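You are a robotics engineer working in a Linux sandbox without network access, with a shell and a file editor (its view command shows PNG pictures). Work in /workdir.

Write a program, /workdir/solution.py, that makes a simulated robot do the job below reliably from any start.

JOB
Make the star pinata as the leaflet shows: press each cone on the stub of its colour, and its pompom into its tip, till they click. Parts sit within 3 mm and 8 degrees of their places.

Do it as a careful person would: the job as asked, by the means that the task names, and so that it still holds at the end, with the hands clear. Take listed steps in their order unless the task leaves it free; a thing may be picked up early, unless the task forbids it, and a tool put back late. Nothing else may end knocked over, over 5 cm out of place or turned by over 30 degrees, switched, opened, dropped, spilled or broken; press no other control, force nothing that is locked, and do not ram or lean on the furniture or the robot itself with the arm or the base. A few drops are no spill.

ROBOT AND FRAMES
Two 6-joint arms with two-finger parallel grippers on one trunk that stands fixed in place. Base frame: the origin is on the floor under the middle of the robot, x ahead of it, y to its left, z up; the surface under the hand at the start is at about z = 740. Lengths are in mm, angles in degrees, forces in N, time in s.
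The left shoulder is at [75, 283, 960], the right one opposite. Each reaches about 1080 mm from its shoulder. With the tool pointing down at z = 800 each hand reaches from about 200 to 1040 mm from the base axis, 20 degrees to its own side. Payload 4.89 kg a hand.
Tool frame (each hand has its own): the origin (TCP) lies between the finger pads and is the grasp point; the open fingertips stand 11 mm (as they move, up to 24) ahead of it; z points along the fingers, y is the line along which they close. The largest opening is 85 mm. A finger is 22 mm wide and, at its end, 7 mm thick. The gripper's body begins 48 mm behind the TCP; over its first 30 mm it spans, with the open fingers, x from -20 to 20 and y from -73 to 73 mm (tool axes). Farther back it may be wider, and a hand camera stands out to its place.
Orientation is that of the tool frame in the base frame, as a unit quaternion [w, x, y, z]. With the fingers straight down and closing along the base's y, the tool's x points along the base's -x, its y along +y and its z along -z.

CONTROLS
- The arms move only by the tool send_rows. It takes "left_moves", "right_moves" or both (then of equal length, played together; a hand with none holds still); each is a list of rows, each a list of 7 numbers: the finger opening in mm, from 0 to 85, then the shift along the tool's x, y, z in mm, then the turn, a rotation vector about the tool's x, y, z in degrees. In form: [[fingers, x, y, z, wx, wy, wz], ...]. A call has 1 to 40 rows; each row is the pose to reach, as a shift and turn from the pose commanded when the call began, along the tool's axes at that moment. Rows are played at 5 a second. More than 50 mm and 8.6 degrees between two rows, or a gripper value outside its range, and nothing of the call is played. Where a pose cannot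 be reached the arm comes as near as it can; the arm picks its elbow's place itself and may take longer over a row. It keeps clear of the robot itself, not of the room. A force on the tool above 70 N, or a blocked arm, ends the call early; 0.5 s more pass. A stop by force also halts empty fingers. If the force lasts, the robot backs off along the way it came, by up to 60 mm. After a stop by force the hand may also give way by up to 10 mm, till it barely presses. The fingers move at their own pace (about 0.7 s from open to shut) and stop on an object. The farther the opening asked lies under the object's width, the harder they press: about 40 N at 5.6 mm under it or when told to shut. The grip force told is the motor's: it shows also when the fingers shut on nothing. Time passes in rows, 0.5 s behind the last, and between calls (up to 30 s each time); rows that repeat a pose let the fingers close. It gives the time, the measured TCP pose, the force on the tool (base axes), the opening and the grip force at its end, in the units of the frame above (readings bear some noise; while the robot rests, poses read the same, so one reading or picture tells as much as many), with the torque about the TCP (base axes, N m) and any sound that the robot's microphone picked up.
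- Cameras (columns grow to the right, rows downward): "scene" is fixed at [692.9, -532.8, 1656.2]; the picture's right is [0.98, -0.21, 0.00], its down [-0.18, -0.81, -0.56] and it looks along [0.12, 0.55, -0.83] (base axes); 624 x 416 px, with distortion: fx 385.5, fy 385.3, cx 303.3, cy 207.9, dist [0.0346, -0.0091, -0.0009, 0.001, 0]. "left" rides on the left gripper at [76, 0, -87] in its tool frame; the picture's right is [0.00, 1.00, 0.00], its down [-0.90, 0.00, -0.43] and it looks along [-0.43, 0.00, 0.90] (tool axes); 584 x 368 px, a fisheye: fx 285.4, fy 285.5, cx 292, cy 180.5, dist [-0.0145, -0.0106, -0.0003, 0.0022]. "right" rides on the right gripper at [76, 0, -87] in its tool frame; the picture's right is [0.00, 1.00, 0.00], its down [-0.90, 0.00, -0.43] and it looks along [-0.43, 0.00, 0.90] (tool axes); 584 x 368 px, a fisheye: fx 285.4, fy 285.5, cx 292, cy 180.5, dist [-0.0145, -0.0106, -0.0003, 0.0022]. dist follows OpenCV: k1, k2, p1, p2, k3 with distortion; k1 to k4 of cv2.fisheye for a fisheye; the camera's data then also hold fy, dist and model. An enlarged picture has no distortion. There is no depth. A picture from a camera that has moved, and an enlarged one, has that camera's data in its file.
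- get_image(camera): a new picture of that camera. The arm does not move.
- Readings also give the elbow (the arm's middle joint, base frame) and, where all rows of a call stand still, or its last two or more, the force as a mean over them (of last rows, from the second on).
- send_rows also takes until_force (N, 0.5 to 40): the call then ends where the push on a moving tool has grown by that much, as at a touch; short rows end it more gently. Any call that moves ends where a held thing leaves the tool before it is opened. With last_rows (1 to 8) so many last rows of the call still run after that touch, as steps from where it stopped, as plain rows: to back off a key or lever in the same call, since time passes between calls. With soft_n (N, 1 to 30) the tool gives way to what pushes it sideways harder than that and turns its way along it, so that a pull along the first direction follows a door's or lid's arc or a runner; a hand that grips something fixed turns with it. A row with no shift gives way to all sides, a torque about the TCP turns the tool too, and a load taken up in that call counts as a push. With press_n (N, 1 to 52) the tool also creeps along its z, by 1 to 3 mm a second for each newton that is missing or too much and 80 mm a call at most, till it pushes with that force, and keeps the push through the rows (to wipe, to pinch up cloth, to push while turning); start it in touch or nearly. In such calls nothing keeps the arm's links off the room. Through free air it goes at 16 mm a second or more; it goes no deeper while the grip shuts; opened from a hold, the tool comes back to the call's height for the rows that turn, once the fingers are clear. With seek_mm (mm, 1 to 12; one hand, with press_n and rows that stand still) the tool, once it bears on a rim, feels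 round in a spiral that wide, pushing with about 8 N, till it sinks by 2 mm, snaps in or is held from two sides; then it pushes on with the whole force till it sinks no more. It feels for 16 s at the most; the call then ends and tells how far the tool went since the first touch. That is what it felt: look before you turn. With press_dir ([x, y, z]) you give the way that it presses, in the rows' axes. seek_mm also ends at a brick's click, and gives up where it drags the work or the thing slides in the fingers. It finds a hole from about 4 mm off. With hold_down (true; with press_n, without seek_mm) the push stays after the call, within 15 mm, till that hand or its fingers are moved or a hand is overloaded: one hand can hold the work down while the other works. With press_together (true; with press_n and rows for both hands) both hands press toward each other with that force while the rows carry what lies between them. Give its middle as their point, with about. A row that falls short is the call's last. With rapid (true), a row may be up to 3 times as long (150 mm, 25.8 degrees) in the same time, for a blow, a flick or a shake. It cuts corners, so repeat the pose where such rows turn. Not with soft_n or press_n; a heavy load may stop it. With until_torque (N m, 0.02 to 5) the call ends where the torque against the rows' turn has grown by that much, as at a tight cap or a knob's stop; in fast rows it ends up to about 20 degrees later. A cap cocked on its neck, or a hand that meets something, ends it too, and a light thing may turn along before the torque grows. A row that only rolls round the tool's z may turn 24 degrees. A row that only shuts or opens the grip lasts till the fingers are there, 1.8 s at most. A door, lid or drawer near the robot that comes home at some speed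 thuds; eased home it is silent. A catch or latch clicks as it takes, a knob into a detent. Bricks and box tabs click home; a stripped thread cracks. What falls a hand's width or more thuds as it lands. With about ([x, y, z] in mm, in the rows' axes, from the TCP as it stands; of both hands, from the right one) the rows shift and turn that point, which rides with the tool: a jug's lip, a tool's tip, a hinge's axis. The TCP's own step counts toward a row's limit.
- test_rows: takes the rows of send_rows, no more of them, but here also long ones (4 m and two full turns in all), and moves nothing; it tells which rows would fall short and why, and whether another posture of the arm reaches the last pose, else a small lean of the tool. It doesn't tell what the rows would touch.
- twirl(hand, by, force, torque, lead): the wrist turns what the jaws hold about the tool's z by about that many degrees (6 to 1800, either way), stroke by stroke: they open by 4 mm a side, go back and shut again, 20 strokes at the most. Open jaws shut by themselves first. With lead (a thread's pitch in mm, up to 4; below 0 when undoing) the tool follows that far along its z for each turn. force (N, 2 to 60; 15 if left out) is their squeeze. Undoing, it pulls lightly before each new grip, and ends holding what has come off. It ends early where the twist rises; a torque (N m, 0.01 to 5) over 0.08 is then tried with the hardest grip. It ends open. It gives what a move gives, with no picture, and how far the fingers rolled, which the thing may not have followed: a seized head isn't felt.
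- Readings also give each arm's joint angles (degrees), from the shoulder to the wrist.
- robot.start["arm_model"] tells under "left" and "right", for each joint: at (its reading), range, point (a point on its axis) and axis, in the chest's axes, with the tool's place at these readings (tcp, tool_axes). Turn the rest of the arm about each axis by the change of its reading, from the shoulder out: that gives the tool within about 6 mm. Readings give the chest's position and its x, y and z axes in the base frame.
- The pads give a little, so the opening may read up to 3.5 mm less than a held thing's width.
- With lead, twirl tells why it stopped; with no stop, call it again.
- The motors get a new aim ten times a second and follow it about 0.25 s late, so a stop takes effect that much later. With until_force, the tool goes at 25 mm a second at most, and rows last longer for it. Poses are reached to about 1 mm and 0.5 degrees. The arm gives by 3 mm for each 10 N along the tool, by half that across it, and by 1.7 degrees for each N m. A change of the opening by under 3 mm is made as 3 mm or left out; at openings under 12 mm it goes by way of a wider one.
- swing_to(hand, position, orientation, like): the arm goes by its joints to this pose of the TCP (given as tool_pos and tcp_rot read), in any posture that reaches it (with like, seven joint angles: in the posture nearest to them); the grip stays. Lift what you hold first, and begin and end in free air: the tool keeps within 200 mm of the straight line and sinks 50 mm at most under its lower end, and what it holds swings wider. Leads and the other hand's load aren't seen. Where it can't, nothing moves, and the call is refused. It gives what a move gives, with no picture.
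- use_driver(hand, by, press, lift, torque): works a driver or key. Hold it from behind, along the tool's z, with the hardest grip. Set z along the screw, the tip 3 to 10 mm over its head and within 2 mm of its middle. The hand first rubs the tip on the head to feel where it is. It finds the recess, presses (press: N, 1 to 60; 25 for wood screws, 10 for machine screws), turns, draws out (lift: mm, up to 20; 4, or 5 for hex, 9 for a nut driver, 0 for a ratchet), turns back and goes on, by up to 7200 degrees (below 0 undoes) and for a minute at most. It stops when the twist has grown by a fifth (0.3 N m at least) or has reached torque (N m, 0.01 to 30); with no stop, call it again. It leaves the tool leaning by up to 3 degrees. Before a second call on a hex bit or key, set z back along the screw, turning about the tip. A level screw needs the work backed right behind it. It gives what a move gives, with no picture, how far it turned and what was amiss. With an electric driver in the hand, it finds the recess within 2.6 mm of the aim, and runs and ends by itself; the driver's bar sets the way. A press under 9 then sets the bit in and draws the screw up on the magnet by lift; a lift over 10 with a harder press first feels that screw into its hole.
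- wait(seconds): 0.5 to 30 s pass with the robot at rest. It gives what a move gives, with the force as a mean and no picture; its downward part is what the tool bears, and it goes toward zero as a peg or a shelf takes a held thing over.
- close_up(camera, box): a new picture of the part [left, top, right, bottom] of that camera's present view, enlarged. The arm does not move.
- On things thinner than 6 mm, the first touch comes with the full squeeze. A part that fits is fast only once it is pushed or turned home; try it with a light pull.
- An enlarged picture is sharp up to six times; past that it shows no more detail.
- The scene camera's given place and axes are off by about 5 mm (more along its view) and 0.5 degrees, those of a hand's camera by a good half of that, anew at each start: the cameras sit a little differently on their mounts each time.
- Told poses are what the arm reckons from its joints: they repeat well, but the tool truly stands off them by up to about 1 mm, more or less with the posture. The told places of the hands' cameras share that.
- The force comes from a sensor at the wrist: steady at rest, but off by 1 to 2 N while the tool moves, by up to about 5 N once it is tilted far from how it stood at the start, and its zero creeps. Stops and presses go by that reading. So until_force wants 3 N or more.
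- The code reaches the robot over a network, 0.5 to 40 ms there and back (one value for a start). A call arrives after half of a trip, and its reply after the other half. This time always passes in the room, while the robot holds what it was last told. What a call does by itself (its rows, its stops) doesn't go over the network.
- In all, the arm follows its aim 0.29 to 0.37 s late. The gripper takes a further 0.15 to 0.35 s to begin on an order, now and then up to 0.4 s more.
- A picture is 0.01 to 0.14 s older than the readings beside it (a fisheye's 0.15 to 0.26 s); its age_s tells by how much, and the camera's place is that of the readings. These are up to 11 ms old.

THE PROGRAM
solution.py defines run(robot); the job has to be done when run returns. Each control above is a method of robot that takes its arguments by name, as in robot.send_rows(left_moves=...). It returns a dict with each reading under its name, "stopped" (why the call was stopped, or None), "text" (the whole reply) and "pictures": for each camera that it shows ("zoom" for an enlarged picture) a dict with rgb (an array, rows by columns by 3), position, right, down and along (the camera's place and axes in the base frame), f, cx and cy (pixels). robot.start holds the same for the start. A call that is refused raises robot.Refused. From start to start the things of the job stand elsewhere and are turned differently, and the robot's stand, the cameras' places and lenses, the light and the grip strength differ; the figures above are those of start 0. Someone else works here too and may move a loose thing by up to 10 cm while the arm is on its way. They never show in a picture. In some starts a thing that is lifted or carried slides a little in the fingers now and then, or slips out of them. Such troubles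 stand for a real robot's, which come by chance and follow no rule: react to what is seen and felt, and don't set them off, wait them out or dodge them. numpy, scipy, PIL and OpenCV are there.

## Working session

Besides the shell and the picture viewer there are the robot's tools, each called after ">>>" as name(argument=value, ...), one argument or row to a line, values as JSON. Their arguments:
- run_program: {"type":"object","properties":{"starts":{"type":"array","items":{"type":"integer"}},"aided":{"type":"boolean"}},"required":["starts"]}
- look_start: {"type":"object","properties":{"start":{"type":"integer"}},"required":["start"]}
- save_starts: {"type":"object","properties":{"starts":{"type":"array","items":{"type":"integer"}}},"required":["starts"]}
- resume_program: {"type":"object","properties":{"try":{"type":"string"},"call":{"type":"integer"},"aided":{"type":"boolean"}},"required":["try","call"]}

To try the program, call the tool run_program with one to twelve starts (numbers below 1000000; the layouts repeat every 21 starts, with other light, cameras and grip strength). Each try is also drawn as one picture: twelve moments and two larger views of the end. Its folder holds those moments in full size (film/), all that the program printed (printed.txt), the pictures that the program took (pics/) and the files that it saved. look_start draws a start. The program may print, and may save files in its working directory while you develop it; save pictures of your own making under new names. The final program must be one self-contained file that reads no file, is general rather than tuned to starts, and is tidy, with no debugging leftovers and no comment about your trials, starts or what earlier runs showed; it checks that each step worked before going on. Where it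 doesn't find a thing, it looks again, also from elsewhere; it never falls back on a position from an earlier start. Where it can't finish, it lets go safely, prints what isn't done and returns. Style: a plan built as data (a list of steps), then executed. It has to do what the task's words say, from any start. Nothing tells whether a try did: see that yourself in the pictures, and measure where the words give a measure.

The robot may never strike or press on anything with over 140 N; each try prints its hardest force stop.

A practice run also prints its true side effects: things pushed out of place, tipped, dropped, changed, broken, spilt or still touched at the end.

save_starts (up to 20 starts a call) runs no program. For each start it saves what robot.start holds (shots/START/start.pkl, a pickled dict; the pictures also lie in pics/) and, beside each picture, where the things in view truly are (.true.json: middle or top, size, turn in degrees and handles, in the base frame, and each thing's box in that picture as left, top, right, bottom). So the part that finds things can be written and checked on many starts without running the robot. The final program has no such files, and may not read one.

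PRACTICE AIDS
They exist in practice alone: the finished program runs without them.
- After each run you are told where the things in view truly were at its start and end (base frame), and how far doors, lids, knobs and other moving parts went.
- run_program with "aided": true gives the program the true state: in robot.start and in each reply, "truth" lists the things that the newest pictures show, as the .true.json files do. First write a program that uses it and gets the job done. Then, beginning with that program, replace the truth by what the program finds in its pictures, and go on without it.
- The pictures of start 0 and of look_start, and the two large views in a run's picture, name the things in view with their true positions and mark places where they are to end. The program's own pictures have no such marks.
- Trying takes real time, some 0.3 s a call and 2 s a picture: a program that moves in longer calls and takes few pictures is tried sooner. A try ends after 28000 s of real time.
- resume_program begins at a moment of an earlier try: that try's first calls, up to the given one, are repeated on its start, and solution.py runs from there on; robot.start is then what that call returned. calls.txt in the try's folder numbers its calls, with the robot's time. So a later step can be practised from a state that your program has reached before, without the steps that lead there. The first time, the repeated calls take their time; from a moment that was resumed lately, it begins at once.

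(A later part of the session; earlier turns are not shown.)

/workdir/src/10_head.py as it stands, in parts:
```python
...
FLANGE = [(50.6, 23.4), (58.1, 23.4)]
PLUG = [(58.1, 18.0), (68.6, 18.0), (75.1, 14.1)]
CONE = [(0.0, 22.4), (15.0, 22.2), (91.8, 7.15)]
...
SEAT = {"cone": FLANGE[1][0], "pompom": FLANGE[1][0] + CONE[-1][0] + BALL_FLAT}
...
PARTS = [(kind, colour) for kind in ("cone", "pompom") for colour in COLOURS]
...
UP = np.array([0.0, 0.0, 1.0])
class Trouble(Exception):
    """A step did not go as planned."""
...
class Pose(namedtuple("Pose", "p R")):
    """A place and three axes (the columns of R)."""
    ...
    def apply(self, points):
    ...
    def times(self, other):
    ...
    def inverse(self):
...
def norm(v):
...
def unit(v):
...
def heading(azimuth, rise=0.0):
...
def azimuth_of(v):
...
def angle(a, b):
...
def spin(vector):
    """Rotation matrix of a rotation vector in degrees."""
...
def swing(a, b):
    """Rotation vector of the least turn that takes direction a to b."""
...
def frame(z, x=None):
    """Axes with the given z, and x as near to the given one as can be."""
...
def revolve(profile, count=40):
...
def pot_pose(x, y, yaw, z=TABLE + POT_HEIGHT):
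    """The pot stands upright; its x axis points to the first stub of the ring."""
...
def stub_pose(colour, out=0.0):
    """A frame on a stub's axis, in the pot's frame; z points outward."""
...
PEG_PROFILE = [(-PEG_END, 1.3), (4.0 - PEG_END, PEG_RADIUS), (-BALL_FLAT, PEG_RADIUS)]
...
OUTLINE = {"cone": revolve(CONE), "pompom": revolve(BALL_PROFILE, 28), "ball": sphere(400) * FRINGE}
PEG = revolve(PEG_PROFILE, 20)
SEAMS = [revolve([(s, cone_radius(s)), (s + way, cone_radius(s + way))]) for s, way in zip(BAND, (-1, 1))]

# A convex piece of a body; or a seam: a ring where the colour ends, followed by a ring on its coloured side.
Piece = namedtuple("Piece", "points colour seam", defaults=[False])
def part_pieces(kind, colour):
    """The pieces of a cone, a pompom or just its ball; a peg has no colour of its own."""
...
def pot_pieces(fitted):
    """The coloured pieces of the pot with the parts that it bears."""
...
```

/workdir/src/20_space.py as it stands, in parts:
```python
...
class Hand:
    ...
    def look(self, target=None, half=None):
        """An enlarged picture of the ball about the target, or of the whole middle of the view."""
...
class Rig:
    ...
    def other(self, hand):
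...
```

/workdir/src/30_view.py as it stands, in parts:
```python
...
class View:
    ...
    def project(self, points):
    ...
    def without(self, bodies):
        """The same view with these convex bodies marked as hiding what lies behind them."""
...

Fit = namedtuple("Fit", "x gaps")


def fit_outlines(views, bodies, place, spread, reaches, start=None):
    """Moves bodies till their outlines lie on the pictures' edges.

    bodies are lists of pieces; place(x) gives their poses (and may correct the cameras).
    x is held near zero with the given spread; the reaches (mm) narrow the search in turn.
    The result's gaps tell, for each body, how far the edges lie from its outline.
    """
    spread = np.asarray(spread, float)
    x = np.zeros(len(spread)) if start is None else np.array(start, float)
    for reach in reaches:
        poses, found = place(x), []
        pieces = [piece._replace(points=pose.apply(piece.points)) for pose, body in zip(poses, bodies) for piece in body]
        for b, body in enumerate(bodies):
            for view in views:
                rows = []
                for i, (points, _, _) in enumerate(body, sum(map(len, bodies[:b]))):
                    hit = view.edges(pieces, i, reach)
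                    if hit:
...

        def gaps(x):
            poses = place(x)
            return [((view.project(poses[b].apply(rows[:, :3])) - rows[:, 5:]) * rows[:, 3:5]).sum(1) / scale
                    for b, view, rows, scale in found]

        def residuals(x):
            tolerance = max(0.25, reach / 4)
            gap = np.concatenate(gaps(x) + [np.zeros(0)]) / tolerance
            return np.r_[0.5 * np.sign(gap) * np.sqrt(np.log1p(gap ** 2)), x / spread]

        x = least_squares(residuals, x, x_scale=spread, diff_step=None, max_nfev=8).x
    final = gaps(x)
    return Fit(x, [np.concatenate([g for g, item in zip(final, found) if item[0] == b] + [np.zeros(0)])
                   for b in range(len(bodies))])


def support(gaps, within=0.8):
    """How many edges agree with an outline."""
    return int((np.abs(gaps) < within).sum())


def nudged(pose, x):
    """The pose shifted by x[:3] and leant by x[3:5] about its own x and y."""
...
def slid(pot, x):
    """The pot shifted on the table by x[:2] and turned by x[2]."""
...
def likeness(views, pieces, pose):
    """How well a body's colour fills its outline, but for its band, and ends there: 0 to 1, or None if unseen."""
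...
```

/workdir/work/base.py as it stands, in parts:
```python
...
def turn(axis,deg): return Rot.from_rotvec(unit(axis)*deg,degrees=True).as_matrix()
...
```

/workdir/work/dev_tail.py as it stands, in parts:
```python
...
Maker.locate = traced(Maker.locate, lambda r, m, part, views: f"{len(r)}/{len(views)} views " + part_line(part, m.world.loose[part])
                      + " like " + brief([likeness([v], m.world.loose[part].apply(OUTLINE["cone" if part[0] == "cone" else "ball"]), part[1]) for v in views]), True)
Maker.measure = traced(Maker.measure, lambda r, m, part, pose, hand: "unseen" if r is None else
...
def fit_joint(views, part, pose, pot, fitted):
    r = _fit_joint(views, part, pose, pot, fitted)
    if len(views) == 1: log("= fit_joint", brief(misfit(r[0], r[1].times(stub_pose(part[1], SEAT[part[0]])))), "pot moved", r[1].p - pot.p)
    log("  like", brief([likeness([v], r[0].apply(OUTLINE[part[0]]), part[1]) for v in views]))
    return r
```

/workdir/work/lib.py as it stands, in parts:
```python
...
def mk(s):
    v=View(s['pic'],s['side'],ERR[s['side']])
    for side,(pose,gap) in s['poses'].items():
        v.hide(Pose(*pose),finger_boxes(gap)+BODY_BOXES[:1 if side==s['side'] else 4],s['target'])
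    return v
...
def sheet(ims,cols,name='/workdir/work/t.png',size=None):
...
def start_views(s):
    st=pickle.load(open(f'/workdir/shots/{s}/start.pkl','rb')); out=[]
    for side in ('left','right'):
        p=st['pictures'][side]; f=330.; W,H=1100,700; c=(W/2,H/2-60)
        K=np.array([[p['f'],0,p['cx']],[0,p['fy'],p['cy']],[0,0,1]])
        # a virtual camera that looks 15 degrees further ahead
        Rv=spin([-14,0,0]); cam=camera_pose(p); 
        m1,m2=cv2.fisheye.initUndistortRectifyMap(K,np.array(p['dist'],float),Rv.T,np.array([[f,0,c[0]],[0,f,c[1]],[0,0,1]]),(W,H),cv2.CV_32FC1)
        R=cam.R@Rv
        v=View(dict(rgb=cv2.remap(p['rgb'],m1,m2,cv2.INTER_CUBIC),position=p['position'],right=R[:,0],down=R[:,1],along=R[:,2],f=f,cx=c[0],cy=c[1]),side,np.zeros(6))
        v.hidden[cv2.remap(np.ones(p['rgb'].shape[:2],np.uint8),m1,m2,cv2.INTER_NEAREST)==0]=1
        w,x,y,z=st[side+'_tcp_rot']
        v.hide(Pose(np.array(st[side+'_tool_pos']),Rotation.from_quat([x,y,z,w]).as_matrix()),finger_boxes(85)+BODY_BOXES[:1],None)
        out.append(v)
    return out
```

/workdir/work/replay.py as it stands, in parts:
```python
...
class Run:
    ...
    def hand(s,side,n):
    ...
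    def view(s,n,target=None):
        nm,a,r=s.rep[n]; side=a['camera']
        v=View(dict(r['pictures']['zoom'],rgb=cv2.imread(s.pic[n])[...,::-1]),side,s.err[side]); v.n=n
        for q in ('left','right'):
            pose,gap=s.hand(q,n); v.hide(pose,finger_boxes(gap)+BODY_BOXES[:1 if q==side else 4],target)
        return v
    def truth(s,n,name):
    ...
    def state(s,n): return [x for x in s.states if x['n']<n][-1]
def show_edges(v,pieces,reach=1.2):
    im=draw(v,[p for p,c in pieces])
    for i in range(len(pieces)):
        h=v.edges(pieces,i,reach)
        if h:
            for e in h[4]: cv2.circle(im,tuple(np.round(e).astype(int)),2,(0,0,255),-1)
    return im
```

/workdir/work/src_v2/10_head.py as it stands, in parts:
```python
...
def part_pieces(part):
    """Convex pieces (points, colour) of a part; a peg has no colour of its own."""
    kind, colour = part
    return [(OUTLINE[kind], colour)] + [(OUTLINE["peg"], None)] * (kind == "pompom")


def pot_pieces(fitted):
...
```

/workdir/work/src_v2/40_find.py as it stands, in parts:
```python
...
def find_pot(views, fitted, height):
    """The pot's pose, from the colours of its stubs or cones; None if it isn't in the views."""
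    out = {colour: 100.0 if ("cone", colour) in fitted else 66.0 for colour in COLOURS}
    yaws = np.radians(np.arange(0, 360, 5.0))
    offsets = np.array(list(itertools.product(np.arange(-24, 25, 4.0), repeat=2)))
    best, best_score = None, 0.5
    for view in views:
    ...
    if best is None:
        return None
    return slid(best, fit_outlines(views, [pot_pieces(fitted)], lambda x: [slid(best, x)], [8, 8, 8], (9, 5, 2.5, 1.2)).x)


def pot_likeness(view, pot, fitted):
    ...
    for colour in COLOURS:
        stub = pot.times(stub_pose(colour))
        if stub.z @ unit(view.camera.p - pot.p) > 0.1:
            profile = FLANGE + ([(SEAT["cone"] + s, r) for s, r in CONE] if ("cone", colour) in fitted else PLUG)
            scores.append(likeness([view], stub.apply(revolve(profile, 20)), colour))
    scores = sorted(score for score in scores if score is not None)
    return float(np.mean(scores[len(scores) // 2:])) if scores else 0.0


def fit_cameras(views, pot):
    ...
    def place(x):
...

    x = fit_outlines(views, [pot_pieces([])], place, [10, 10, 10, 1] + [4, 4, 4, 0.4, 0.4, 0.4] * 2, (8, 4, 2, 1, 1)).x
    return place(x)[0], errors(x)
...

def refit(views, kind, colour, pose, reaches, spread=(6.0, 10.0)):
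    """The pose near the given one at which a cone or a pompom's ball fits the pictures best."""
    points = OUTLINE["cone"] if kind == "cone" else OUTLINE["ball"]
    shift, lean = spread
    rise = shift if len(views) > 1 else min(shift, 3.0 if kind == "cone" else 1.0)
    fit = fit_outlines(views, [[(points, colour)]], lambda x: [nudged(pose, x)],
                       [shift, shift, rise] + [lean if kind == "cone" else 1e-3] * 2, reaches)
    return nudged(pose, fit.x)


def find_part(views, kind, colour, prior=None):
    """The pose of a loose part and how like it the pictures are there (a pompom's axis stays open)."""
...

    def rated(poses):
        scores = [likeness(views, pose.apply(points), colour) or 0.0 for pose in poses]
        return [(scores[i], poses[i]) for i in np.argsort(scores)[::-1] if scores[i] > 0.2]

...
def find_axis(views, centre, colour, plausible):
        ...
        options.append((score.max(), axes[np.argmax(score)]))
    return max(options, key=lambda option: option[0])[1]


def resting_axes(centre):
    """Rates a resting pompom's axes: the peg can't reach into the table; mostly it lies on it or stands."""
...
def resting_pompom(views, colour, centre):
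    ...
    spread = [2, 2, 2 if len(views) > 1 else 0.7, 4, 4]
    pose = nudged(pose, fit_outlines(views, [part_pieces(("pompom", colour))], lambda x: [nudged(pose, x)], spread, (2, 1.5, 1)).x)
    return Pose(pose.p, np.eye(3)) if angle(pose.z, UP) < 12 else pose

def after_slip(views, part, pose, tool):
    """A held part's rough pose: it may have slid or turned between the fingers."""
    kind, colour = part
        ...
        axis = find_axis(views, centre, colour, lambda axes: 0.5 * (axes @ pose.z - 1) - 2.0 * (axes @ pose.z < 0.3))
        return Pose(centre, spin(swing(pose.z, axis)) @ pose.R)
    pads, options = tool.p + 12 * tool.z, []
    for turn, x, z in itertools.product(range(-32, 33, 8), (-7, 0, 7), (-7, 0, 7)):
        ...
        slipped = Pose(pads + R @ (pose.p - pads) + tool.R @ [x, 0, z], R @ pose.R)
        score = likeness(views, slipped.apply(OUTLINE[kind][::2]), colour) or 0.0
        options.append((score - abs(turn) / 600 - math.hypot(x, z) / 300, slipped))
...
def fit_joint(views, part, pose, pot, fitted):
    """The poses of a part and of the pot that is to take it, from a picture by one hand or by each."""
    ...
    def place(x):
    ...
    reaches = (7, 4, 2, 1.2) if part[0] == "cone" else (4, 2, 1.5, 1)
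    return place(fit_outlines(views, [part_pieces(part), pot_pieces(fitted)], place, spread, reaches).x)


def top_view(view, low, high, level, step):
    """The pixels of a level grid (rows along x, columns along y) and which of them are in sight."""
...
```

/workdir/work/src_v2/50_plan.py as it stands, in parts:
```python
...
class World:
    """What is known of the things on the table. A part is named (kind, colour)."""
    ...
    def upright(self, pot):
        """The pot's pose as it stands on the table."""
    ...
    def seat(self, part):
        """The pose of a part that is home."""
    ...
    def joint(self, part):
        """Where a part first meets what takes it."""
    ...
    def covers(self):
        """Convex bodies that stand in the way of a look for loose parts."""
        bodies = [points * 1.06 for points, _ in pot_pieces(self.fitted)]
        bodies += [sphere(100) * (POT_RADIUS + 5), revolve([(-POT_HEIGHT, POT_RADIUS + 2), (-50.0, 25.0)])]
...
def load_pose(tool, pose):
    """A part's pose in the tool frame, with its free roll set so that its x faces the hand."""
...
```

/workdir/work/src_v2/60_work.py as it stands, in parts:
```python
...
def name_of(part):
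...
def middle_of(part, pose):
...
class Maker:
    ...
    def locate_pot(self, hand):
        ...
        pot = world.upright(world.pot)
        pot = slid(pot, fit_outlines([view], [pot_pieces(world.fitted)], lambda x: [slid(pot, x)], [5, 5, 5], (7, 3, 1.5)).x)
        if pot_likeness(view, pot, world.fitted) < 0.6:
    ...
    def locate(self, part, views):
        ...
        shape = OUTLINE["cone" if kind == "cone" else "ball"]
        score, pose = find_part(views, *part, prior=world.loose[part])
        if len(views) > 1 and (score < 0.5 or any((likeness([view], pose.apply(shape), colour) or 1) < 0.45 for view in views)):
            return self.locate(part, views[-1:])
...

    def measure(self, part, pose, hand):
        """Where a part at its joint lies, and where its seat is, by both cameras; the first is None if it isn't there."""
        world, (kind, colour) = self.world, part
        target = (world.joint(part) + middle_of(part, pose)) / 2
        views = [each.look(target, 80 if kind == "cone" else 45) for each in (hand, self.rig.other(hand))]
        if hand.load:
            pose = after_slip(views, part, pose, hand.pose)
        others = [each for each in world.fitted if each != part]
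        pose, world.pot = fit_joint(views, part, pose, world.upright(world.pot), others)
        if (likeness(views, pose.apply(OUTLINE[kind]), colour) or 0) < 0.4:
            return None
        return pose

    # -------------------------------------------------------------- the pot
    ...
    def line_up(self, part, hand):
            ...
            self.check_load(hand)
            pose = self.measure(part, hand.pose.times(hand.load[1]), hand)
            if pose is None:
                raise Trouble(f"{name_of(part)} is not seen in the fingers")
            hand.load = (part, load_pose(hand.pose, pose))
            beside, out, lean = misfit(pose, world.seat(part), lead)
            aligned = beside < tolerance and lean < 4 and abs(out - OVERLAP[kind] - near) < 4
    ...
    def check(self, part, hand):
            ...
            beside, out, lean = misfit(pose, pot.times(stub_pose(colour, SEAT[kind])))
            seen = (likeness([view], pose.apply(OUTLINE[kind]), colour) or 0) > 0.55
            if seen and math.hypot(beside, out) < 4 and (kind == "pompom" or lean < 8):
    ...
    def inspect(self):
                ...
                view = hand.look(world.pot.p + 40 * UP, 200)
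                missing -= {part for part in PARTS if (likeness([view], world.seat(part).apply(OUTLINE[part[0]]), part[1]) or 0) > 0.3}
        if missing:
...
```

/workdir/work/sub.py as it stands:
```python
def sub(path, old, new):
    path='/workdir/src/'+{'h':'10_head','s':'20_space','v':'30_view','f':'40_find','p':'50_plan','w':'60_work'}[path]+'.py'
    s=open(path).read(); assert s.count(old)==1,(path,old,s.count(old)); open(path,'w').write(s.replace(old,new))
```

```bash
cd /workdir && cat > work/e1.py <<'EOF'
exec(open('/workdir/work/sub.py').read())
sub('f','''        stub = pot.times(stub_pose(colour))
        if stub.z @ unit(view.camera.p - pot.p) > 0.1:
            profile = FLANGE + ([(SEAT["cone"] + s, r) for s, r in CONE] if ("cone", colour) in fitted else PLUG)
            scores.append(likeness([view], stub.apply(revolve(profile, 20)), colour))
''','''        seat = pot.times(stub_pose(colour, SEAT["cone"]))
        if seat.z @ unit(view.camera.p - pot.p) > 0.1:
            body, *seams = part_pieces("cone", colour) if ("cone", colour) in fitted else [Piece(STUB, colour)]
            scores.append(likeness([view], [Piece(np.vstack([body.points, STUB]), colour)] + seams, seat))
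''')
sub('h','''PEG = revolve(PEG_PROFILE, 20)
''','''PEG = revolve(PEG_PROFILE, 20)
STUB = revolve([(s - SEAT["cone"], r) for s, r in FLANGE + PLUG], 20)  # in the frame of its cone
''')
sub('f','''def refit(views, kind, colour, pose, reaches, spread=(6.0, 10.0)):
    """The pose near the given one at which a cone or a pompom's ball fits the pictures best."""
    points = OUTLINE["cone"] if kind == "cone" else OUTLINE["ball"]
    shift, lean = spread
    rise = shift if len(views) > 1 else min(shift, 3.0 if kind == "cone" else 1.0)
    fit = fit_outlines(views, [[(points, colour)]], lambda x: [nudged(pose, x)],
                       [shift, shift, rise] + [lean if kind == "cone" else 1e-3] * 2, reaches)
    return nudged(pose, fit.x)
''','''def rough_pieces(kind, colour):
    """What can be found of a part before its axis is known."""
    return part_pieces(kind if kind == "cone" else "ball", colour)


def refit(views, kind, colour, pose, reaches):
    """The pose near the given one at which a cone or a pompom's ball fits the pictures best."""
    rise = 6.0 if len(views) > 1 else 3.0 if kind == "cone" else 1.0
    lean = 1e-3 if kind == "pompom" else 1.5 if angle(pose.z, UP) < 8 else 10.0
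    x = fit_outlines(views, [rough_pieces(kind, colour)], lambda x: [nudged(pose, x)], [6, 6, rise, lean, lean], reaches)
    return nudged(pose, x)
''')
sub('f','''    points = OUTLINE["cone"] if kind == "cone" else OUTLINE["ball"]

    def rated(poses):
        scores = [likeness(views, pose.apply(points), colour) or 0.0 for pose in poses]
''','''    def rated(poses):
        scores = [likeness(views, rough_pieces(kind, colour), pose) or 0.0 for pose in poses]
''')
sub('f','''    pose = nudged(pose, fit_outlines(views, [part_pieces(("pompom", colour))], lambda x: [nudged(pose, x)], spread, (2, 1.5, 1)).x)
''','''    pose = nudged(pose, fit_outlines(views, [part_pieces("pompom", colour)], lambda x: [nudged(pose, x)], spread, (2, 1.5, 1)))
''')
sub('f','''likeness(views, slipped.apply(OUTLINE[kind][::2]), colour) or 0.0''','''likeness(views, part_pieces(*part), slipped) or 0.0''')
sub('f','''    return place(fit_outlines(views, [part_pieces(part), pot_pieces(fitted)], place, spread, reaches).x)''','''    return place(fit_outlines(views, [part_pieces(*part), pot_pieces(fitted)], place, spread, reaches))''')
sub('f','''[8, 8, 8], (9, 5, 2.5, 1.2)).x)''','''[8, 8, 8], (9, 5, 2.5, 1.2)))''')
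sub('f','''(8, 4, 2, 1, 1)).x''','''(8, 4, 2, 1, 1))''')
sub('w','''[5, 5, 5], (7, 3, 1.5)).x)''','''[5, 5, 5], (7, 3, 1.5)))''')
sub('v','''Fit = namedtuple("Fit", "x gaps")


''','')
sub('v','''    x is held near zero with the given spread; the reaches (mm) narrow the search in turn.
    The result's gaps tell, for each body, how far the edges lie from its outline.
''','''    The result x is held near zero with the given spread; the reaches (mm) narrow the search in turn.
''')
sub('v','''def fit_outlines(views, bodies, place, spread, reaches, start=None):''','''def fit_outlines(views, bodies, place, spread, reaches):''')
sub('v','''    x = np.zeros(len(spread)) if start is None else np.array(start, float)
''','''    x = np.zeros(len(spread))
''')
sub('v','''        def gaps(x):
            poses = place(x)
            return [((view.project(poses[b].apply(rows[:, :3])) - rows[:, 5:]) * rows[:, 3:5]).sum(1) / scale
                    for b, view, rows, scale in found]

        def residuals(x):
            tolerance = max(0.25, reach / 4)
            gap = np.concatenate(gaps(x) + [np.zeros(0)]) / tolerance
            return''','''        def residuals(x):
            poses = place(x)
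            gaps = [((view.project(poses[b].apply(rows[:, :3])) - rows[:, 5:]) * rows[:, 3:5]).sum(1) / scale
                    for b, view, rows, scale in found]
            gap = np.concatenate(gaps + [np.zeros(0)]) / max(0.25, reach / 4)
            return''')
sub('v','''x_scale=spread, diff_step=None, max_nfev=8).x
    final = gaps(x)
    return Fit(x, [np.concatenate([g for g, item in zip(final, found) if item[0] == b] + [np.zeros(0)])
                   for b in range(len(bodies))])


def support(gaps, within=0.8):
    """How many edges agree with an outline."""
    return int((np.abs(gaps) < within).sum())
''','''x_scale=spread, max_nfev=8).x
    return x
''')
sub('p','''[points * 1.06 for points, _ in pot_pieces(self.fitted)]''','''[piece.points * 1.06 for piece in pot_pieces(self.fitted)]''')
sub('w','''        kind, colour = part
        shape = OUTLINE["cone" if kind == "cone" else "ball"]
        score, pose = find_part(views, *part, prior=world.loose[part])
        if len(views) > 1 and (score < 0.5 or any((likeness([view], pose.apply(shape), colour) or 1) < 0.45 for view in views)):''','''        score, pose = find_part(views, *part, prior=world.loose[part])
        if len(views) > 1 and (score < 0.5 or any((likeness([view], rough_pieces(*part), pose) or 1) < 0.45 for view in views)):''')
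sub('w','''(likeness(views, pose.apply(OUTLINE[kind]), colour) or 0) < 0.4''','''(likeness(views, part_pieces(*part), pose) or 0) < 0.4''')
sub('w','''(likeness([view], pose.apply(OUTLINE[kind]), colour) or 0) > 0.55''','''(likeness([view], part_pieces(*part), pose) or 0) > 0.55''')
sub('w','''(likeness([view], world.seat(part).apply(OUTLINE[part[0]]), part[1]) or 0)''','''(likeness([view], part_pieces(*part), world.seat(part)) or 0)''')
EOF
python work/e1.py
sed -i 's/likeness(\[v\], m.world.loose\[part\].apply(OUTLINE\["cone" if part\[0\] == "cone" else "ball"\]), part\[1\])/likeness([v], rough_pieces(*part), m.world.loose[part])/; s/likeness(\[v\], r\[0\].apply(OUTLINE\[part\[0\]\]), part\[1\])/likeness([v], part_pieces(*part), r[0])/' work/dev_tail.py
sed -i "s/,s\['target'\])/)/; s/BODY_BOXES\[:1\],None)/BODY_BOXES[:1])/" work/lib.py
sed -i 's/else 4\],target)/else 4])/; s/\[p for p,c in pieces\]/[p.points for p in pieces if not p.seam]/' work/replay.py
./build.sh; grep -n "likeness" work/dev_tail.py; sed -n 1,200p runs/028_start0/printed.txt | cut -c1-260
```

```text
1947 solution.py
117:                      + " like " + brief([likeness([v], rough_pieces(*part), m.world.loose[part]) for v in views]), True)
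122:pot_likeness = traced(pot_likeness, lambda r, *a: brief(r), True)
171:    log("  like", brief([likeness([v], part_pieces(*part), r[0]) for v in views]))
==== step 6 ('fit', 'cone', 'red') after call 140
present (cone, red) left
  #141 t267 L 15 rows  -> [ 499.8  399.8 1100.8] F[ 0.1  0.2 -0.1] gap 52.8/0 of 52.5
  hold right 90.15
    #142 t272 R 21 rows  -> [752.5  18.8 954.1] F[0.7 0.5 0.8] gap 54.0/0 of 54.0
    #143 close_up right
    = pot_likeness 0.89 (0.0s)
    = locate_pot [752.3  20.2 831.1] yaw -79.6 [truth #143 [753.  19. 812.] tilt 0 yaw -80.0] (0.1s)
    #144 t274 R 10 rows {'until_force': 7} -> [752.   20.3 914.2] F[0.1 0.  1. ] gap 54.0/0 of 54.0
    #145 t277 R 2 rows  -> [752.5  20.1 914.4] F[0.9 0.4 0.8] gap 35.7/40 of 0.0
  #146 t280 R 13 rows  -> [752.2  20.2 914.4] F[0.2 0.5 0.7] gap 35.7/40 of 0.0
  #147 t284 R 15 rows  -> [752.6  19.1 914.6] F[-0.4 -0.4  0.5] gap 35.7/40 of 0.0
  #148 close_up right
  = pot_likeness 0.92 (0.0s)
  = locate_pot [752.6  20.1 831.1] yaw 98.9 [truth #148 [753.  20. 812.] tilt 0 yaw 99.0] (0.1s)
  #149 t285 R 2 rows  -> [752.6  19.1 914.6] F[0.3 0.3 0.6] gap 54.0/0 of 54.0
  #150 t286 R 2 rows  -> [752.8  19.1 953.9] F[0.2 0.4 0.5] gap 54.0/0 of 54.0
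  watch (cone, red) left
    #151 t290 R 14 rows  -> [643.9  87.2 987.7] F[ 0.9 -0.2 -0.5] gap 80.1/0 of 80.0
fetch (cone, red) left
  #152 t294 L 14 rows  -> [839.7 477.9 938.2] F[ 0.  -0.4 -1.2] gap 80.7/0 of 80.0
  #153 close_up left
  = locate 1/1 views red cone mid [879.7 481.1 796.3] az -6 tilt 1 [truth #153 [880. 481. 795.] tilt 0 yaw -92.0] like (0.87) (0.2s)
  = choose_grasp Grasp(cost 1.4 <[872.8 480.  798.2] z az 9.3 tilt 145.1 x az -171.3> open 54 direct True) load <[22.3  0.  42.7] z az -180.0 tilt 144.0 x az 0.0> (2.1s)
  #154 t298 L 8 rows  -> [846.8 475.6 835.4] F[ 0.2 -0.9 -2.7] gap 53.7/0 of 53.7
  #155 close_up left
  = locate 2/2 views red cone mid [890.9 482.6 796.7] az -171 tilt 14 [truth #155 [880. 481. 795.] tilt 0 yaw -92.0] like (0.80, 0.93) (0.3s)
  = choose_grasp Grasp(cost 1.8 <[884.9 481.6 798. ] z az 9.4 tilt 138.2 x az -170.6> open 54 direct True) load <[17.8  0.  45.6] z az -180.0 tilt 152.0 x az 0.0> (0.5s)
  #156 t300 L 1 rows  -> [855.7 477.5 832.1] F[ 0.2 -1.1 -2.8] gap 53.7/0 of 53.7
  take (cone, red) left Grasp(cost 1.8 <[884.9 481.6 798. ] z az 9.4 tilt 138.2 x az -170.6> open 54 direct True)
    #157 t303 L 11 rows {'until_force': 5} -> [884.8 481.  797.8] F[ 0.2 -0.9 -3. ] gap 53.7/0 of 53.7
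    #158 t304 L 2 rows  -> [884.7 481.  797.7] F[ 0.  -1.1 -3.2] gap 36.9/0 of 36.3
    #159 t306 L 2 rows  -> [884.7 481.  797.6] F[ 0.1 -1.1 -2.9] gap 53.7/0 of 53.7
    #160 t308 L 7 rows  -> [856.3 477.4 832.2] F[ 0.4 -1.7 -3.6] gap 53.7/0 of 53.7
fit cone red: the fingers did not get round the red cone
recover
  #161 t311 L 13 rows  -> [ 499.3  400.4 1100.1] F[ 0.4  0.3 -0.1] gap 53.7/0 of 53.7
  #162 t315 R 15 rows  -> [ 499.4 -400.  1098.5] F[0.7 0.6 0.7] gap 80.1/0 of 80.0
  survey
    #163 t318 L 13 rows  -> [ 729.6  130.  1149.4] F[-0.3 -0.1  0. ] gap 85.2/0 of 85.0
    #164 close_up left
    #165 t321 L 11 rows  -> [ 728.6  400.2 1150.8] F[ 0.1 -0.7  0. ] gap 85.2/0 of 85.0
    #166 close_up left
    #167 t324 R 13 rows  -> [ 730.4 -131.  1150.2] F[0.4 0.  0.5] gap 85.2/0 of 85.0
    #168 close_up right
    #169 t327 R 11 rows  -> [ 729.6 -400.2 1149.2] F[0.6 0.2 0.6] gap 85.2/0 of 85.0
    #170 close_up right
    = notice [752.1  19.9 831.1] yaw 98.9 [truth #170 [753.  20. 812.] tilt 0 yaw 99.0]
        red cone mid [879.3 481.7 794.4] az -134 tilt 3 [truth #170 [880. 480. 795.] tilt 0 yaw -92.0]
        purple cone mid [868.2 407.5 766. ] az 156 tilt 100 [truth #170 [870. 407. 765.] tilt 101 yaw -115.0]
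        pink cone mid [785.4 381.6 765.5] az -90 tilt 94 [truth #170 [787. 380. 765.] tilt 101 yaw 1.0]
        yellow cone mid [698.5 303.5 767.7] az 112 tilt 82 [truth #170 [700. 303. 767.] tilt 83 yaw -158.0]
        orange pompom mid [ 675.3 -166.7  746.2] az -51 tilt 0 [truth #170 [ 683. -166.  749.] tilt 66 yaw 69.0]
        blue pompom mid [ 863.6 -145.1  769.4] az -161 tilt 0 [truth #170 [ 865. -145.  768.] tilt 0 yaw -90.0]
        red pompom mid [ 798.1 -145.3  769.3] az 40 tilt 0 [truth #170 [ 800. -145.  768.] tilt 0 yaw -90.0]
        purple pompom mid [ 909.2 -284.5  745.4] az 160 tilt 0 [truth #170 [ 911. -279.  749.] tilt 66 yaw 60.0]
        pink pompom mid [ 672.8 -305.1  745.2] az 12 tilt 0 [truth #170 [ 670. -310.  750.] tilt 66 yaw -125.0]
        green pompom mid [ 751.  -336.6  744.1] az 133 tilt 0 [truth #170 [ 758. -338.  750.] tilt 66 yaw -19.0]
        yellow pompom mid [ 734.7 -210.1  770.1] az 63 tilt 0 [truth #170 [ 735. -210.  768.] tilt 0 yaw -90.0]
        cone board <[800.  406.7 749. ] z az 0.0 tilt 0.0 x az 87.0> [truth #170 [802. 407. 744.] tilt 0 yaw -92.0]
        pompom board <[ 798.8 -209.1  762. ] z az 0.0 tilt 0.0 x az 0.0> [truth #168 [ 800. -210.  751.] tilt 0 yaw -90.0]
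        leaflet <[1147.4   47.3  868.6] z az 21.3 tilt 30.0 x az -68.7> (3.3s)
present (cone, red) left
  watch (cone, red) left
    #171 t335 R 17 rows  -> [644.5  88.5 988.2] F[ 0.5 -0.1 -0.5] gap 80.1/0 of 80.0
fetch (cone, red) left
  #172 t338 L 11 rows  -> [839.9 477.6 937.8] F[-0.2 -0.7 -0.6] gap 80.4/0 of 80.0
  #173 close_up left
  = locate 1/1 views red cone mid [879.3 480.4 796.5] az -6 tilt 1 [truth #173 [880. 480. 795.] tilt 0 yaw -92.0] like (0.87) (0.2s)
  = choose_grasp Grasp(cost 1.4 <[872.4 479.2 798.5] z az 10.0 tilt 145.4 x az -170.8> open 54 direct True) load <[22.3  0.  42.7] z az -180.0 tilt 144.0 x az 0.0> (1.9s)
  #174 t342 L 8 rows  -> [847.7 475.  836.2] F[ 0.2 -1.1 -2.6] gap 54.3/0 of 53.7
  #175 close_up left
  = locate 2/2 views red cone mid [879.3 480.3 796.7] az -2 tilt 1 [truth #175 [880. 480. 795.] tilt 0 yaw -92.0] like (0.87, 0.85) (0.3s)
  = choose_grasp Grasp(cost 1.4 <[872.5 478.7 798.7] z az 13.2 tilt 145.1 x az -167.5> open 54 direct True) load <[22.3  0.  42.7] z az -180.0 tilt 144.0 x az 0.0> (0.4s)
  #176 t344 L 1 rows  -> [848.3 472.5 835.2] F[ 0.3 -1.2 -2.5] gap 54.3/0 of 53.7
  take (cone, red) left Grasp(cost 1.4 <[872.5 478.7 798.7] z az 13.2 tilt 145.1 x az -167.5> open 54 direct True)
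    #177 t346 L 10 rows {'until_force': 5} -> [871.9 478.5 799. ] F[ 0.3 -1.1 -2.9] gap 54.3/0 of 53.7
    #178 t348 L 2 rows  -> [871.8 478.5 799.1] F[ 0.1 -1.  -2.7] gap 38.4/6 of 36.6
    #179 t350 L 5 rows  -> [871.9 479.2 839.1] F[ 0. -1. -3.] gap 38.4/6 of 36.6
set_on (cone, red) left
  watch (cone, red) left
  #180 t355 L 25 rows  -> [738.1 140.  895.9] F[-0.4  1.4  2. ] gap 38.7/7 of 36.6
  #181 close_up left
  #182 close_up right
    like (0.87, None)
  = measure in seat frame [-18.6 -10.2  45.3] lean 27.6 moved [-13.1  20.9 -11. ] 27.7 | red cone mid [733.9 150.5 892.3] az 78 tilt 43 [truth #182 [734. 139. 888.] tilt 64 yaw 16.0] | pot [753.2  21.4 831.6] yaw 98.9 [truth #182 [753.  20. 812.] tilt 0 yaw 99
  #183 t358 L 10 rows  -> [743.3 136.5 894.5] F[0.2 1.1 2.2] gap 38.7/7 of 36.6
  #184 close_up left
  #185 close_up right
    like (0.75, 0.56)
  = measure in seat frame [ 3.8  6.1 37.4] lean 1.0 moved [5.4 5.3 5. ] 1.3 | red cone mid [739.1 147.6 893.2] az 100 tilt 66 [truth #185 [740. 131. 889.] tilt 80 yaw 35.0] | pot [752.9  21.4 830.6] yaw 98.9 [truth #185 [753.  20. 812.] tilt 0 yaw 99.0] (0.3s)
fit cone red: the red cone lies badly in the fingers
LEFT [('fit', 'cone', 'red'), ('fit', 'cone', 'purple'), ('fit', 'cone', 'pink'), ('fit', 'cone', 'yellow'), ('station', 'pompom'), ('fit', 'pompom', 'orange'), ('fit', 'pompom', 'blue')]
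```

```bash
cd /workdir && cat > work/t16.py <<'EOF'
exec(open('/workdir/work/replay.py').read())
R=Run('028_start0')
st=R.state(153); W=World(); vars(W).update(st['world'])
part=('cone','red')
for a,b in ((153,155),(173,175)):
    views=[R.view(a),R.view(b)]
    W.pot=pot_pose(752.6,20.1,218.9,831.1)
    views=[v.without(W.covers()) for v in views]
    s,p=find_part(views[:1],*part,prior=W.loose[part]); print(s,p.p+45.9*p.z,angle(p.z,UP))
    s,p=find_part(views,*part,prior=p); print(s,p.p+45.9*p.z,angle(p.z,UP),[likeness([v],part_pieces(*part),p) for v in views])
ims=[show_edges(v,[q._replace(points=p.apply(q.points)) for q in part_pieces(*part)]) for v in views]
views=[R.view(181),R.view(182)]
tool,gap=R.hand('left',181)
load=Pose(np.array([22.3,0,42.7]),frame(heading(180,90-144),-UP-[0.01,0,0]))
exp=tool.times(load)
print([likeness([v],part_pieces(*part),exp) for v in views])
p,pot=fit_joint(views,part,exp,W.pot,W.fitted)
print(p.p+45.9*p.z,azimuth_of(p.z),angle(p.z,UP),[likeness([v],part_pieces(*part),p) for v in views])
ims+=[show_edges(v,[q._replace(points=p.apply(q.points)) for q in part_pieces(*part)]) for v in views]
t=time.time();p=after_slip(views,part,exp,tool);print(time.time()-t)
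print(p.p+45.9*p.z,azimuth_of(p.z),angle(p.z,UP),[likeness([v],part_pieces(*part),p) for v in views])
sheet(ims,2,size=600)
EOF
python work/t16.py
```

```text
0.9592357300991433 [879.38 481.07 796.79] 0.9297818681334147
0.9579687433157851 [879.78 480.94 796.06] 1.1565606823131018 [0.9581204819277108, 0.9578170047038592]
0.958437320023037 [879.47 480.35 796.54] 1.08479407808232
0.9570271622681306 [879.51 480.26 796.42] 1.1094854908526284 [0.9559944393844974, 0.9580598851517638]
[0.8971152309413457, 0.8622771826791844]
[733.98 140.54 889.06] 98.99636755100734 63.56231968431226 [0.9005515898767035, 0.9530742990265413]
0.04950356483459473
[734.47 140.45 889.61] 98.82254432033149 64.94335610704874 [0.8971152309413457, 0.9234056678146135]
```

View /workdir/work/t.png

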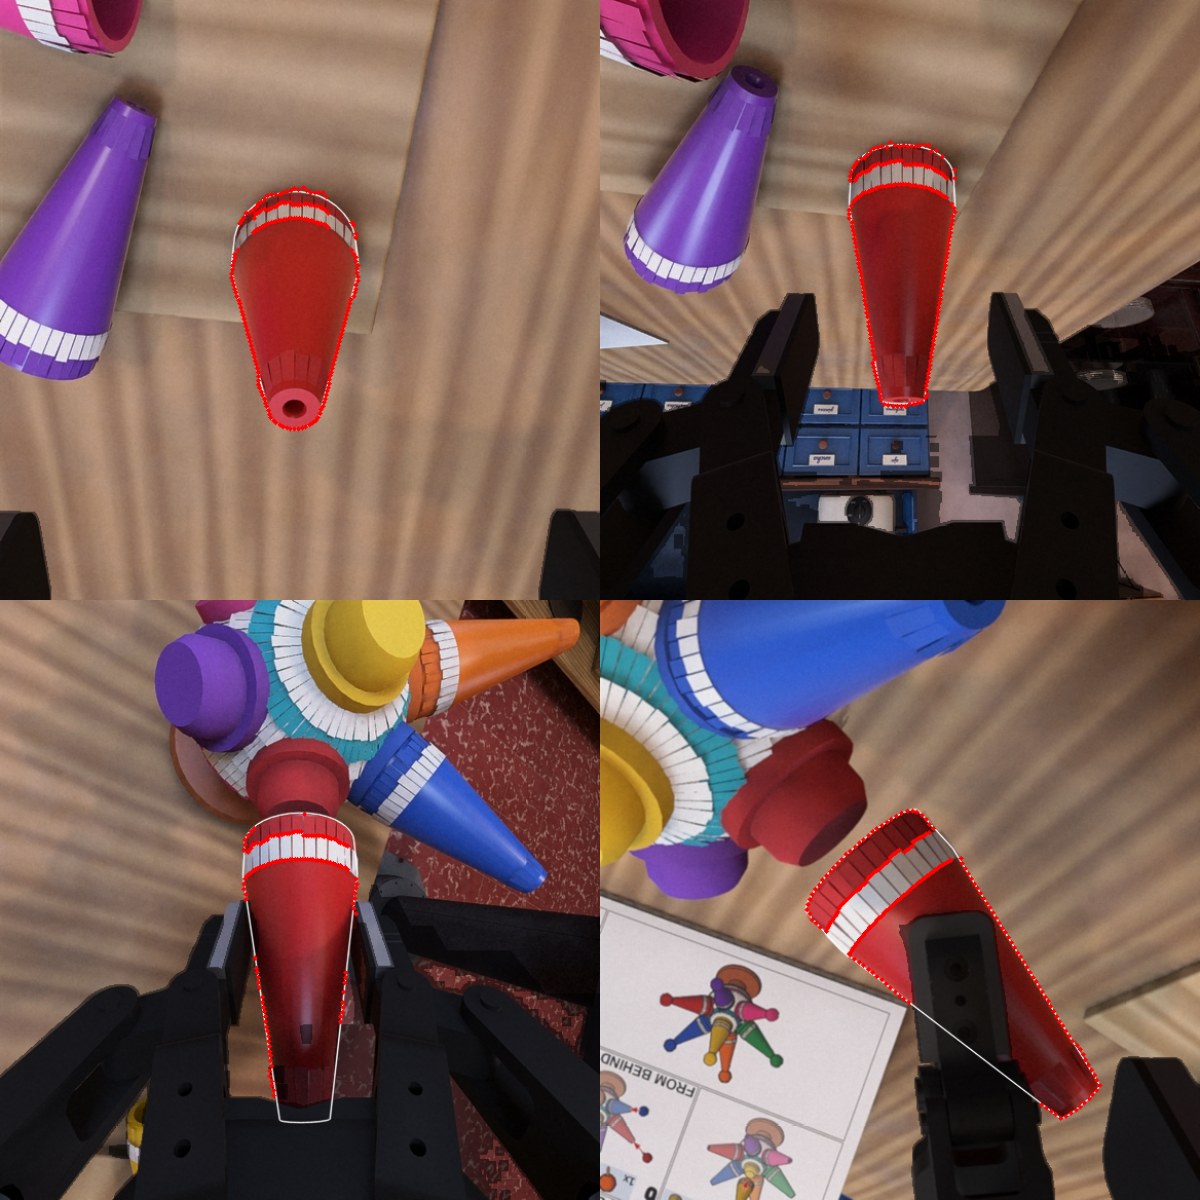

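```bash
cd /workdir && cat > work/e2.py <<'EOF'
exec(open('/workdir/work/sub.py').read())
sub('f','''    """A held part's rough pose: it may have slid or turned between the fingers."""''','''    """Rough poses that a held part may have: it may have slid or turned between the fingers."""''')
sub('f','''        return Pose(centre, spin(swing(pose.z, axis)) @ pose.R)
''','''        return [Pose(centre, spin(swing(pose.z, axis)) @ pose.R)]
''')
sub('f','''    return max(options, key=lambda option: option[0])[1]


def fit_joint''','''    return [pose, max(options, key=lambda option: option[0])[1]]


def fit_joint''')
sub('f','''def top_view(''','''def find_held(views, part, pose, tool, pot, fitted):
    """The poses of a held part and of the pot, from a picture by each hand; None unless both show the part."""
    taker = pot.times(stub_pose(part[1], SEAT["cone"])).apply(STUB if part[0] == "cone" else OUTLINE["cone"])
    best, best_score = None, 0.5
    for rough in after_slip([view.without([taker]) for view in views], part, pose, tool):
        copies = [copy.copy(view) for view in views]
        poses = fit_joint(copies, part, rough, pot, fitted)
        scores = [likeness([view], part_pieces(*part), poses[0]) or 0.0 for view in copies]
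        if min(scores) > 0.4 and np.mean(scores) > best_score:
            best, best_score = poses, np.mean(scores)
    return best


def top_view(''')
sub('w','''    def measure(self, part, pose, hand):
        """Where a part at its joint lies, and where its seat is, by both cameras; the first is None if it isn't there."""
        world, (kind, colour) = self.world, part
        target = (world.joint(part) + middle_of(part, pose)) / 2
        views = [each.look(target, 80 if kind == "cone" else 45) for each in (hand, self.rig.other(hand))]
        if hand.load:
            pose = after_slip(views, part, pose, hand.pose)
        others = [each for each in world.fitted if each != part]
        pose, world.pot = fit_joint(views, part, pose, world.upright(world.pot), others)
        if (likeness(views, part_pieces(*part), pose) or 0) < 0.4:
            return None
        return pose
''','''    def measure(self, hand):
        """Finds the held part and the pot anew with both cameras; gives the part's pose, or None if it isn't seen."""
        world, (part, load) = self.world, hand.load
        pose = hand.pose.times(load)
        target = (world.joint(part) + middle_of(part, pose)) / 2
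        views = [each.look(target, 80 if part[0] == "cone" else 45) for each in (hand, self.rig.other(hand))]
        poses = find_held(views, part, pose, hand.pose, world.upright(world.pot), world.fitted)
        if poses is None:
            return None
        pose, world.pot = poses
        hand.load = (part, load_pose(hand.pose, pose))
        return pose
''')
sub('w','''            pose = self.measure(part, hand.pose.times(hand.load[1]), hand)
            if pose is None:
                raise Trouble(f"{name_of(part)} is not seen in the fingers")
            hand.load = (part, load_pose(hand.pose, pose))
''','''            pose = self.measure(hand)
            if pose is None:
                raise Trouble(f"{name_of(part)} is not seen in the fingers")
''')
sub('w','''            pose = self.measure(part, hand.pose.times(hand.load[1]), hand)
            out =''','''            pose = self.measure(hand)
            out =''')
EOF
python work/e2.py; ./build.sh; ls runs; for r in runs/02[0-8]_*; do echo $r $(ls $r | tr '\n' ' '); done
```

```text
1959 solution.py
002_start1
003_start0
004_start4
005_start4
006_start4
007_start4
008_start4
009_start4
010_start4
011_start0
012_start0
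013_start0
014_start0
015_start0
016_start0
017_start0
018_start0
019_start0
020_start0
021_start0
022_start0
023_start0
024_start0
025_start0
026_start0
027_start0
028_start0
runs/020_start0 calls.txt film film.png pics printed.txt replies.pkl solution.py state_19.pkl state_20.pkl
runs/021_start0 calls.txt film film.png pics printed.txt replies.pkl solution.py state_03.pkl state_05.pkl
runs/022_start0 calls.txt film film.png pics printed.txt replies.pkl solution.py state_03.pkl state_06.pkl
runs/023_start0 calls.txt film film.png pics printed.txt replies.pkl solution.py state_03.pkl state_04.pkl state_06.pkl
runs/024_start0 calls.txt film film.png pics printed.txt replies.pkl solution.py state_03.pkl state_04.pkl state_05.pkl state_06.pkl
runs/025_start0 calls.txt film film.png pics printed.txt replies.pkl solution.py
runs/026_start0 calls.txt film film.png printed.txt replies.pkl solution.py
runs/027_start0 calls.txt film film.png pics printed.txt replies.pkl solution.py state_05.pkl state_06.pkl state_13.pkl
runs/028_start0 calls.txt film film.png pics printed.txt replies.pkl solution.py state_06.pkl state_13.pkl
```

```bash
cd /workdir && cat > work/t17.py <<'EOF'
exec(open('/workdir/work/replay.py').read())
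rng=np.random.default_rng(0)
def scene(R,n):
    t=R.truth(n,'papered pinata pot'); pot=pot_pose(t['centre'][0],t['centre'][1],t['yaw']+120,831.0)
    fitted=[]
    for part in PARTS:
        t=R.truth(n,f'{part[1]} {part[0]}')
        if t:
            seat=pot.times(stub_pose(part[1],SEAT[part[0]]))
            if norm(np.array(t['centre'])-(seat.p+seat.z*(45.9 if part[0]=='cone' else -7)))<4: fitted.append(part)
    return pot,fitted
for name in sys.argv[1:]:
    R=Run(name)
    for n in sorted(R.rep):
        if R.rep[n][0]=='close_up' and n+1 in R.rep and R.rep[n+1][0]=='close_up' and R.rep[n][1]['camera']!=R.rep[n+1][1]['camera']:
            side=R.rep[n][1]['camera']; tool,gap=R.hand(side,n)
            if gap>46: continue
            ts={p:R.truth(n+1,f'{p[1]} {p[0]}') for p in PARTS}
            part=min((p for p in ts if ts[p]),key=lambda p:norm(np.array(ts[p]['centre'])-tool.p))
            pot,fitted=scene(R,n+1); fitted=[p for p in fitted if p!=part]
            seat=pot.times(stub_pose(part[1],SEAT[part[0]])); c=np.array(ts[part]['centre'],float)
            ax=heading(azimuth_of(seat.z),90-ts[part]['tilt'])
            views=[R.view(n),R.view(n+1)]
            pose=Pose(c-45.9*ax,frame(ax))
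            t=time.time(); r=find_held(views,part,pose,tool,pot,fitted); t=time.time()-t
            if r is None: print(name,n,part,'UNSEEN'); continue
            ref=r[0]
            out=[]
            for k in range(5):
                Q=spin(tool.R[:,1]*rng.uniform(-25,25)); pads=tool.p+12*tool.z
                st=Pose(pads+Q@(ref.p-pads)+tool.R@[rng.uniform(-6,6),0,rng.uniform(-6,6)],Q@ref.R)
                q=find_held(views,part,st,tool,slid(pot,rng.normal(0,1.5,3)),fitted)
                out.append('none' if q is None else f"{norm(q[1].inverse().apply(q[0].p)-r[1].inverse().apply(ref.p)):.1f}/{angle(q[0].z,ref.z):.1f}")
            print(name,n,part[1],f'{t:.1f}s err',ref.p+45.9*ref.z-c,f"tilt {angle(ref.z,UP)-ts[part]['tilt']:.1f}",'like',np.array([likeness([v],part_pieces(*part),ref) or 0 for v in views]),*out,flush=True)
EOF
python work/t17.py 021_start0 023_start0 024_start0 027_start0 028_start0
```

```text
021_start0 47 orange 0.6s err [ 0.38 -0.27  1.97] tilt 0.6 like [0.84 0.71] 0.0/0.0 0.0/0.0 0.0/0.0 0.1/0.1 0.0/0.0
021_start0 51 orange 0.6s err [ 0.42 -0.71  1.68] tilt 0.3 like [0.85 0.71] 0.0/0.0 0.0/0.0 0.0/0.0 0.0/0.0 0.0/0.0
021_start0 66 orange 0.5s err [-0.32  2.05  0.59] tilt -0.7 like [0.85 0.76] 0.0/0.0 0.1/0.0 0.0/0.0 0.0/0.0 0.1/0.0
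023_start0 47 orange 0.6s err [ 0.61 -0.03  1.95] tilt -0.1 like [0.85 0.69] 0.1/0.1 0.0/0.0 0.0/0.0 0.3/0.4 0.0/0.0
023_start0 51 orange 0.6s err [0.27 0.03 1.81] tilt 0.2 like [0.86 0.75] 0.0/0.0 0.0/0.0 0.1/0.1 0.0/0.0 0.0/0.0
023_start0 60 orange 0.5s err [0.   2.08 0.9 ] tilt -0.1 like [0.83 0.77] 0.0/0.0 0.1/0.1 0.1/0.1 0.1/0.1 0.1/0.1
023_start0 67 orange 0.5s err [-0.73  2.14  1.38] tilt -0.7 like [0.88 0.68] 0.1/0.1 0.1/0.1 0.0/0.0 0.0/0.0 0.1/0.1
023_start0 84 blue 0.6s err [ 0.62 -0.19  1.79] tilt 0.9 like [0.91 0.85] 0.1/0.1 0.1/0.0 0.0/0.0 0.0/0.0 0.1/0.1
023_start0 88 blue 0.6s err [ 0.59 -0.45  1.53] tilt -0.1 like [0.91 0.83] 0.0/0.0 0.1/0.1 0.0/0.0 0.0/0.0 0.0/0.0
023_start0 97 orange 0.5s err [0.05 1.39 0.94] tilt -0.9 like [0.81 0.78] 0.0/0.1 0.0/0.0 0.0/0.0 0.0/0.0 0.1/0.1
023_start0 106 orange 0.5s err [-0.27  0.81  1.27] tilt -0.2 like [0.79 0.81] 0.1/0.1 0.1/0.1 0.2/0.2 0.1/0.0 0.0/0.0
023_start0 115 orange 0.5s err [-0.54  0.83  1.1 ] tilt -0.2 like [0.8 0.8] 0.1/0.1 0.0/0.0 0.3/0.2 0.1/0.1 0.1/0.1
024_start0 47 orange 0.6s err [ 0.49 -0.98  1.31] tilt 0.5 like [0.84 0.71] 0.1/0.1 0.0/0.0 0.0/0.0 0.1/0.1 0.0/0.0
024_start0 51 orange 0.5s err [ 0.18 -0.48  1.61] tilt 0.1 like [0.85 0.74] 0.0/0.0 0.1/0.1 0.1/0.0 0.1/0.1 0.1/0.1
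024_start0 86 blue 0.6s err [-0.44 -0.46  1.67] tilt 0.7 like [0.91 0.89] 0.1/0.1 0.0/0.0 0.0/0.0 0.1/0.1 0.0/0.0
024_start0 90 blue 0.6s err [ 0.52 -0.94  1.74] tilt 0.7 like [0.91 0.81] 0.0/0.0 0.0/0.0 0.1/0.1 0.2/0.3 0.0/0.0
024_start0 125 green 0.7s err [ 0.58 -0.9   1.44] tilt 0.9 like [0.87 0.82] 0.0/0.0 0.1/0.1 0.0/0.0 0.0/0.0 0.0/0.0
024_start0 129 green 0.6s err [ 0.28 -0.48  0.84] tilt 0.6 like [0.88 0.81] 0.0/0.0 0.0/0.0 0.1/0.0 0.3/0.3 0.1/0.0
024_start0 148 ('cone', 'green') UNSEEN
024_start0 151 ('cone', 'green') UNSEEN
024_start0 154 ('cone', 'green') UNSEEN
024_start0 157 ('cone', 'green') UNSEEN
024_start0 161 ('cone', 'green') UNSEEN
024_start0 181 ('cone', 'green') UNSEEN
024_start0 184 green 0.7s err [10.11 10.49 -4.63] tilt 6.9 like [0.48 0.54] none none none none 2.5/11.7
027_start0 125 green 0.6s err [ 0.06 -0.24  1.5 ] tilt 0.7 like [0.83 0.88] 0.0/0.0 0.0/0.0 0.0/0.0 0.0/0.0 0.0/0.0
027_start0 129 green 0.6s err [ 0.59 -0.91  1.82] tilt 0.7 like [0.86 0.81] 0.2/0.1 0.0/0.0 0.1/0.0 0.1/0.0 0.1/0.1
028_start0 181 red 0.6s err [-0.01  1.54  1.04] tilt -0.4 like [0.91 0.91] 0.0/0.0 0.0/0.0 0.0/0.0 0.0/0.0 0.0/0.0
028_start0 184 red 0.6s err [-0.12  1.9   0.33] tilt -0.2 like [0.81 0.81] 0.1/0.1 0.1/0.1 0.1/0.1 0.1/0.1 0.1/0.1
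```

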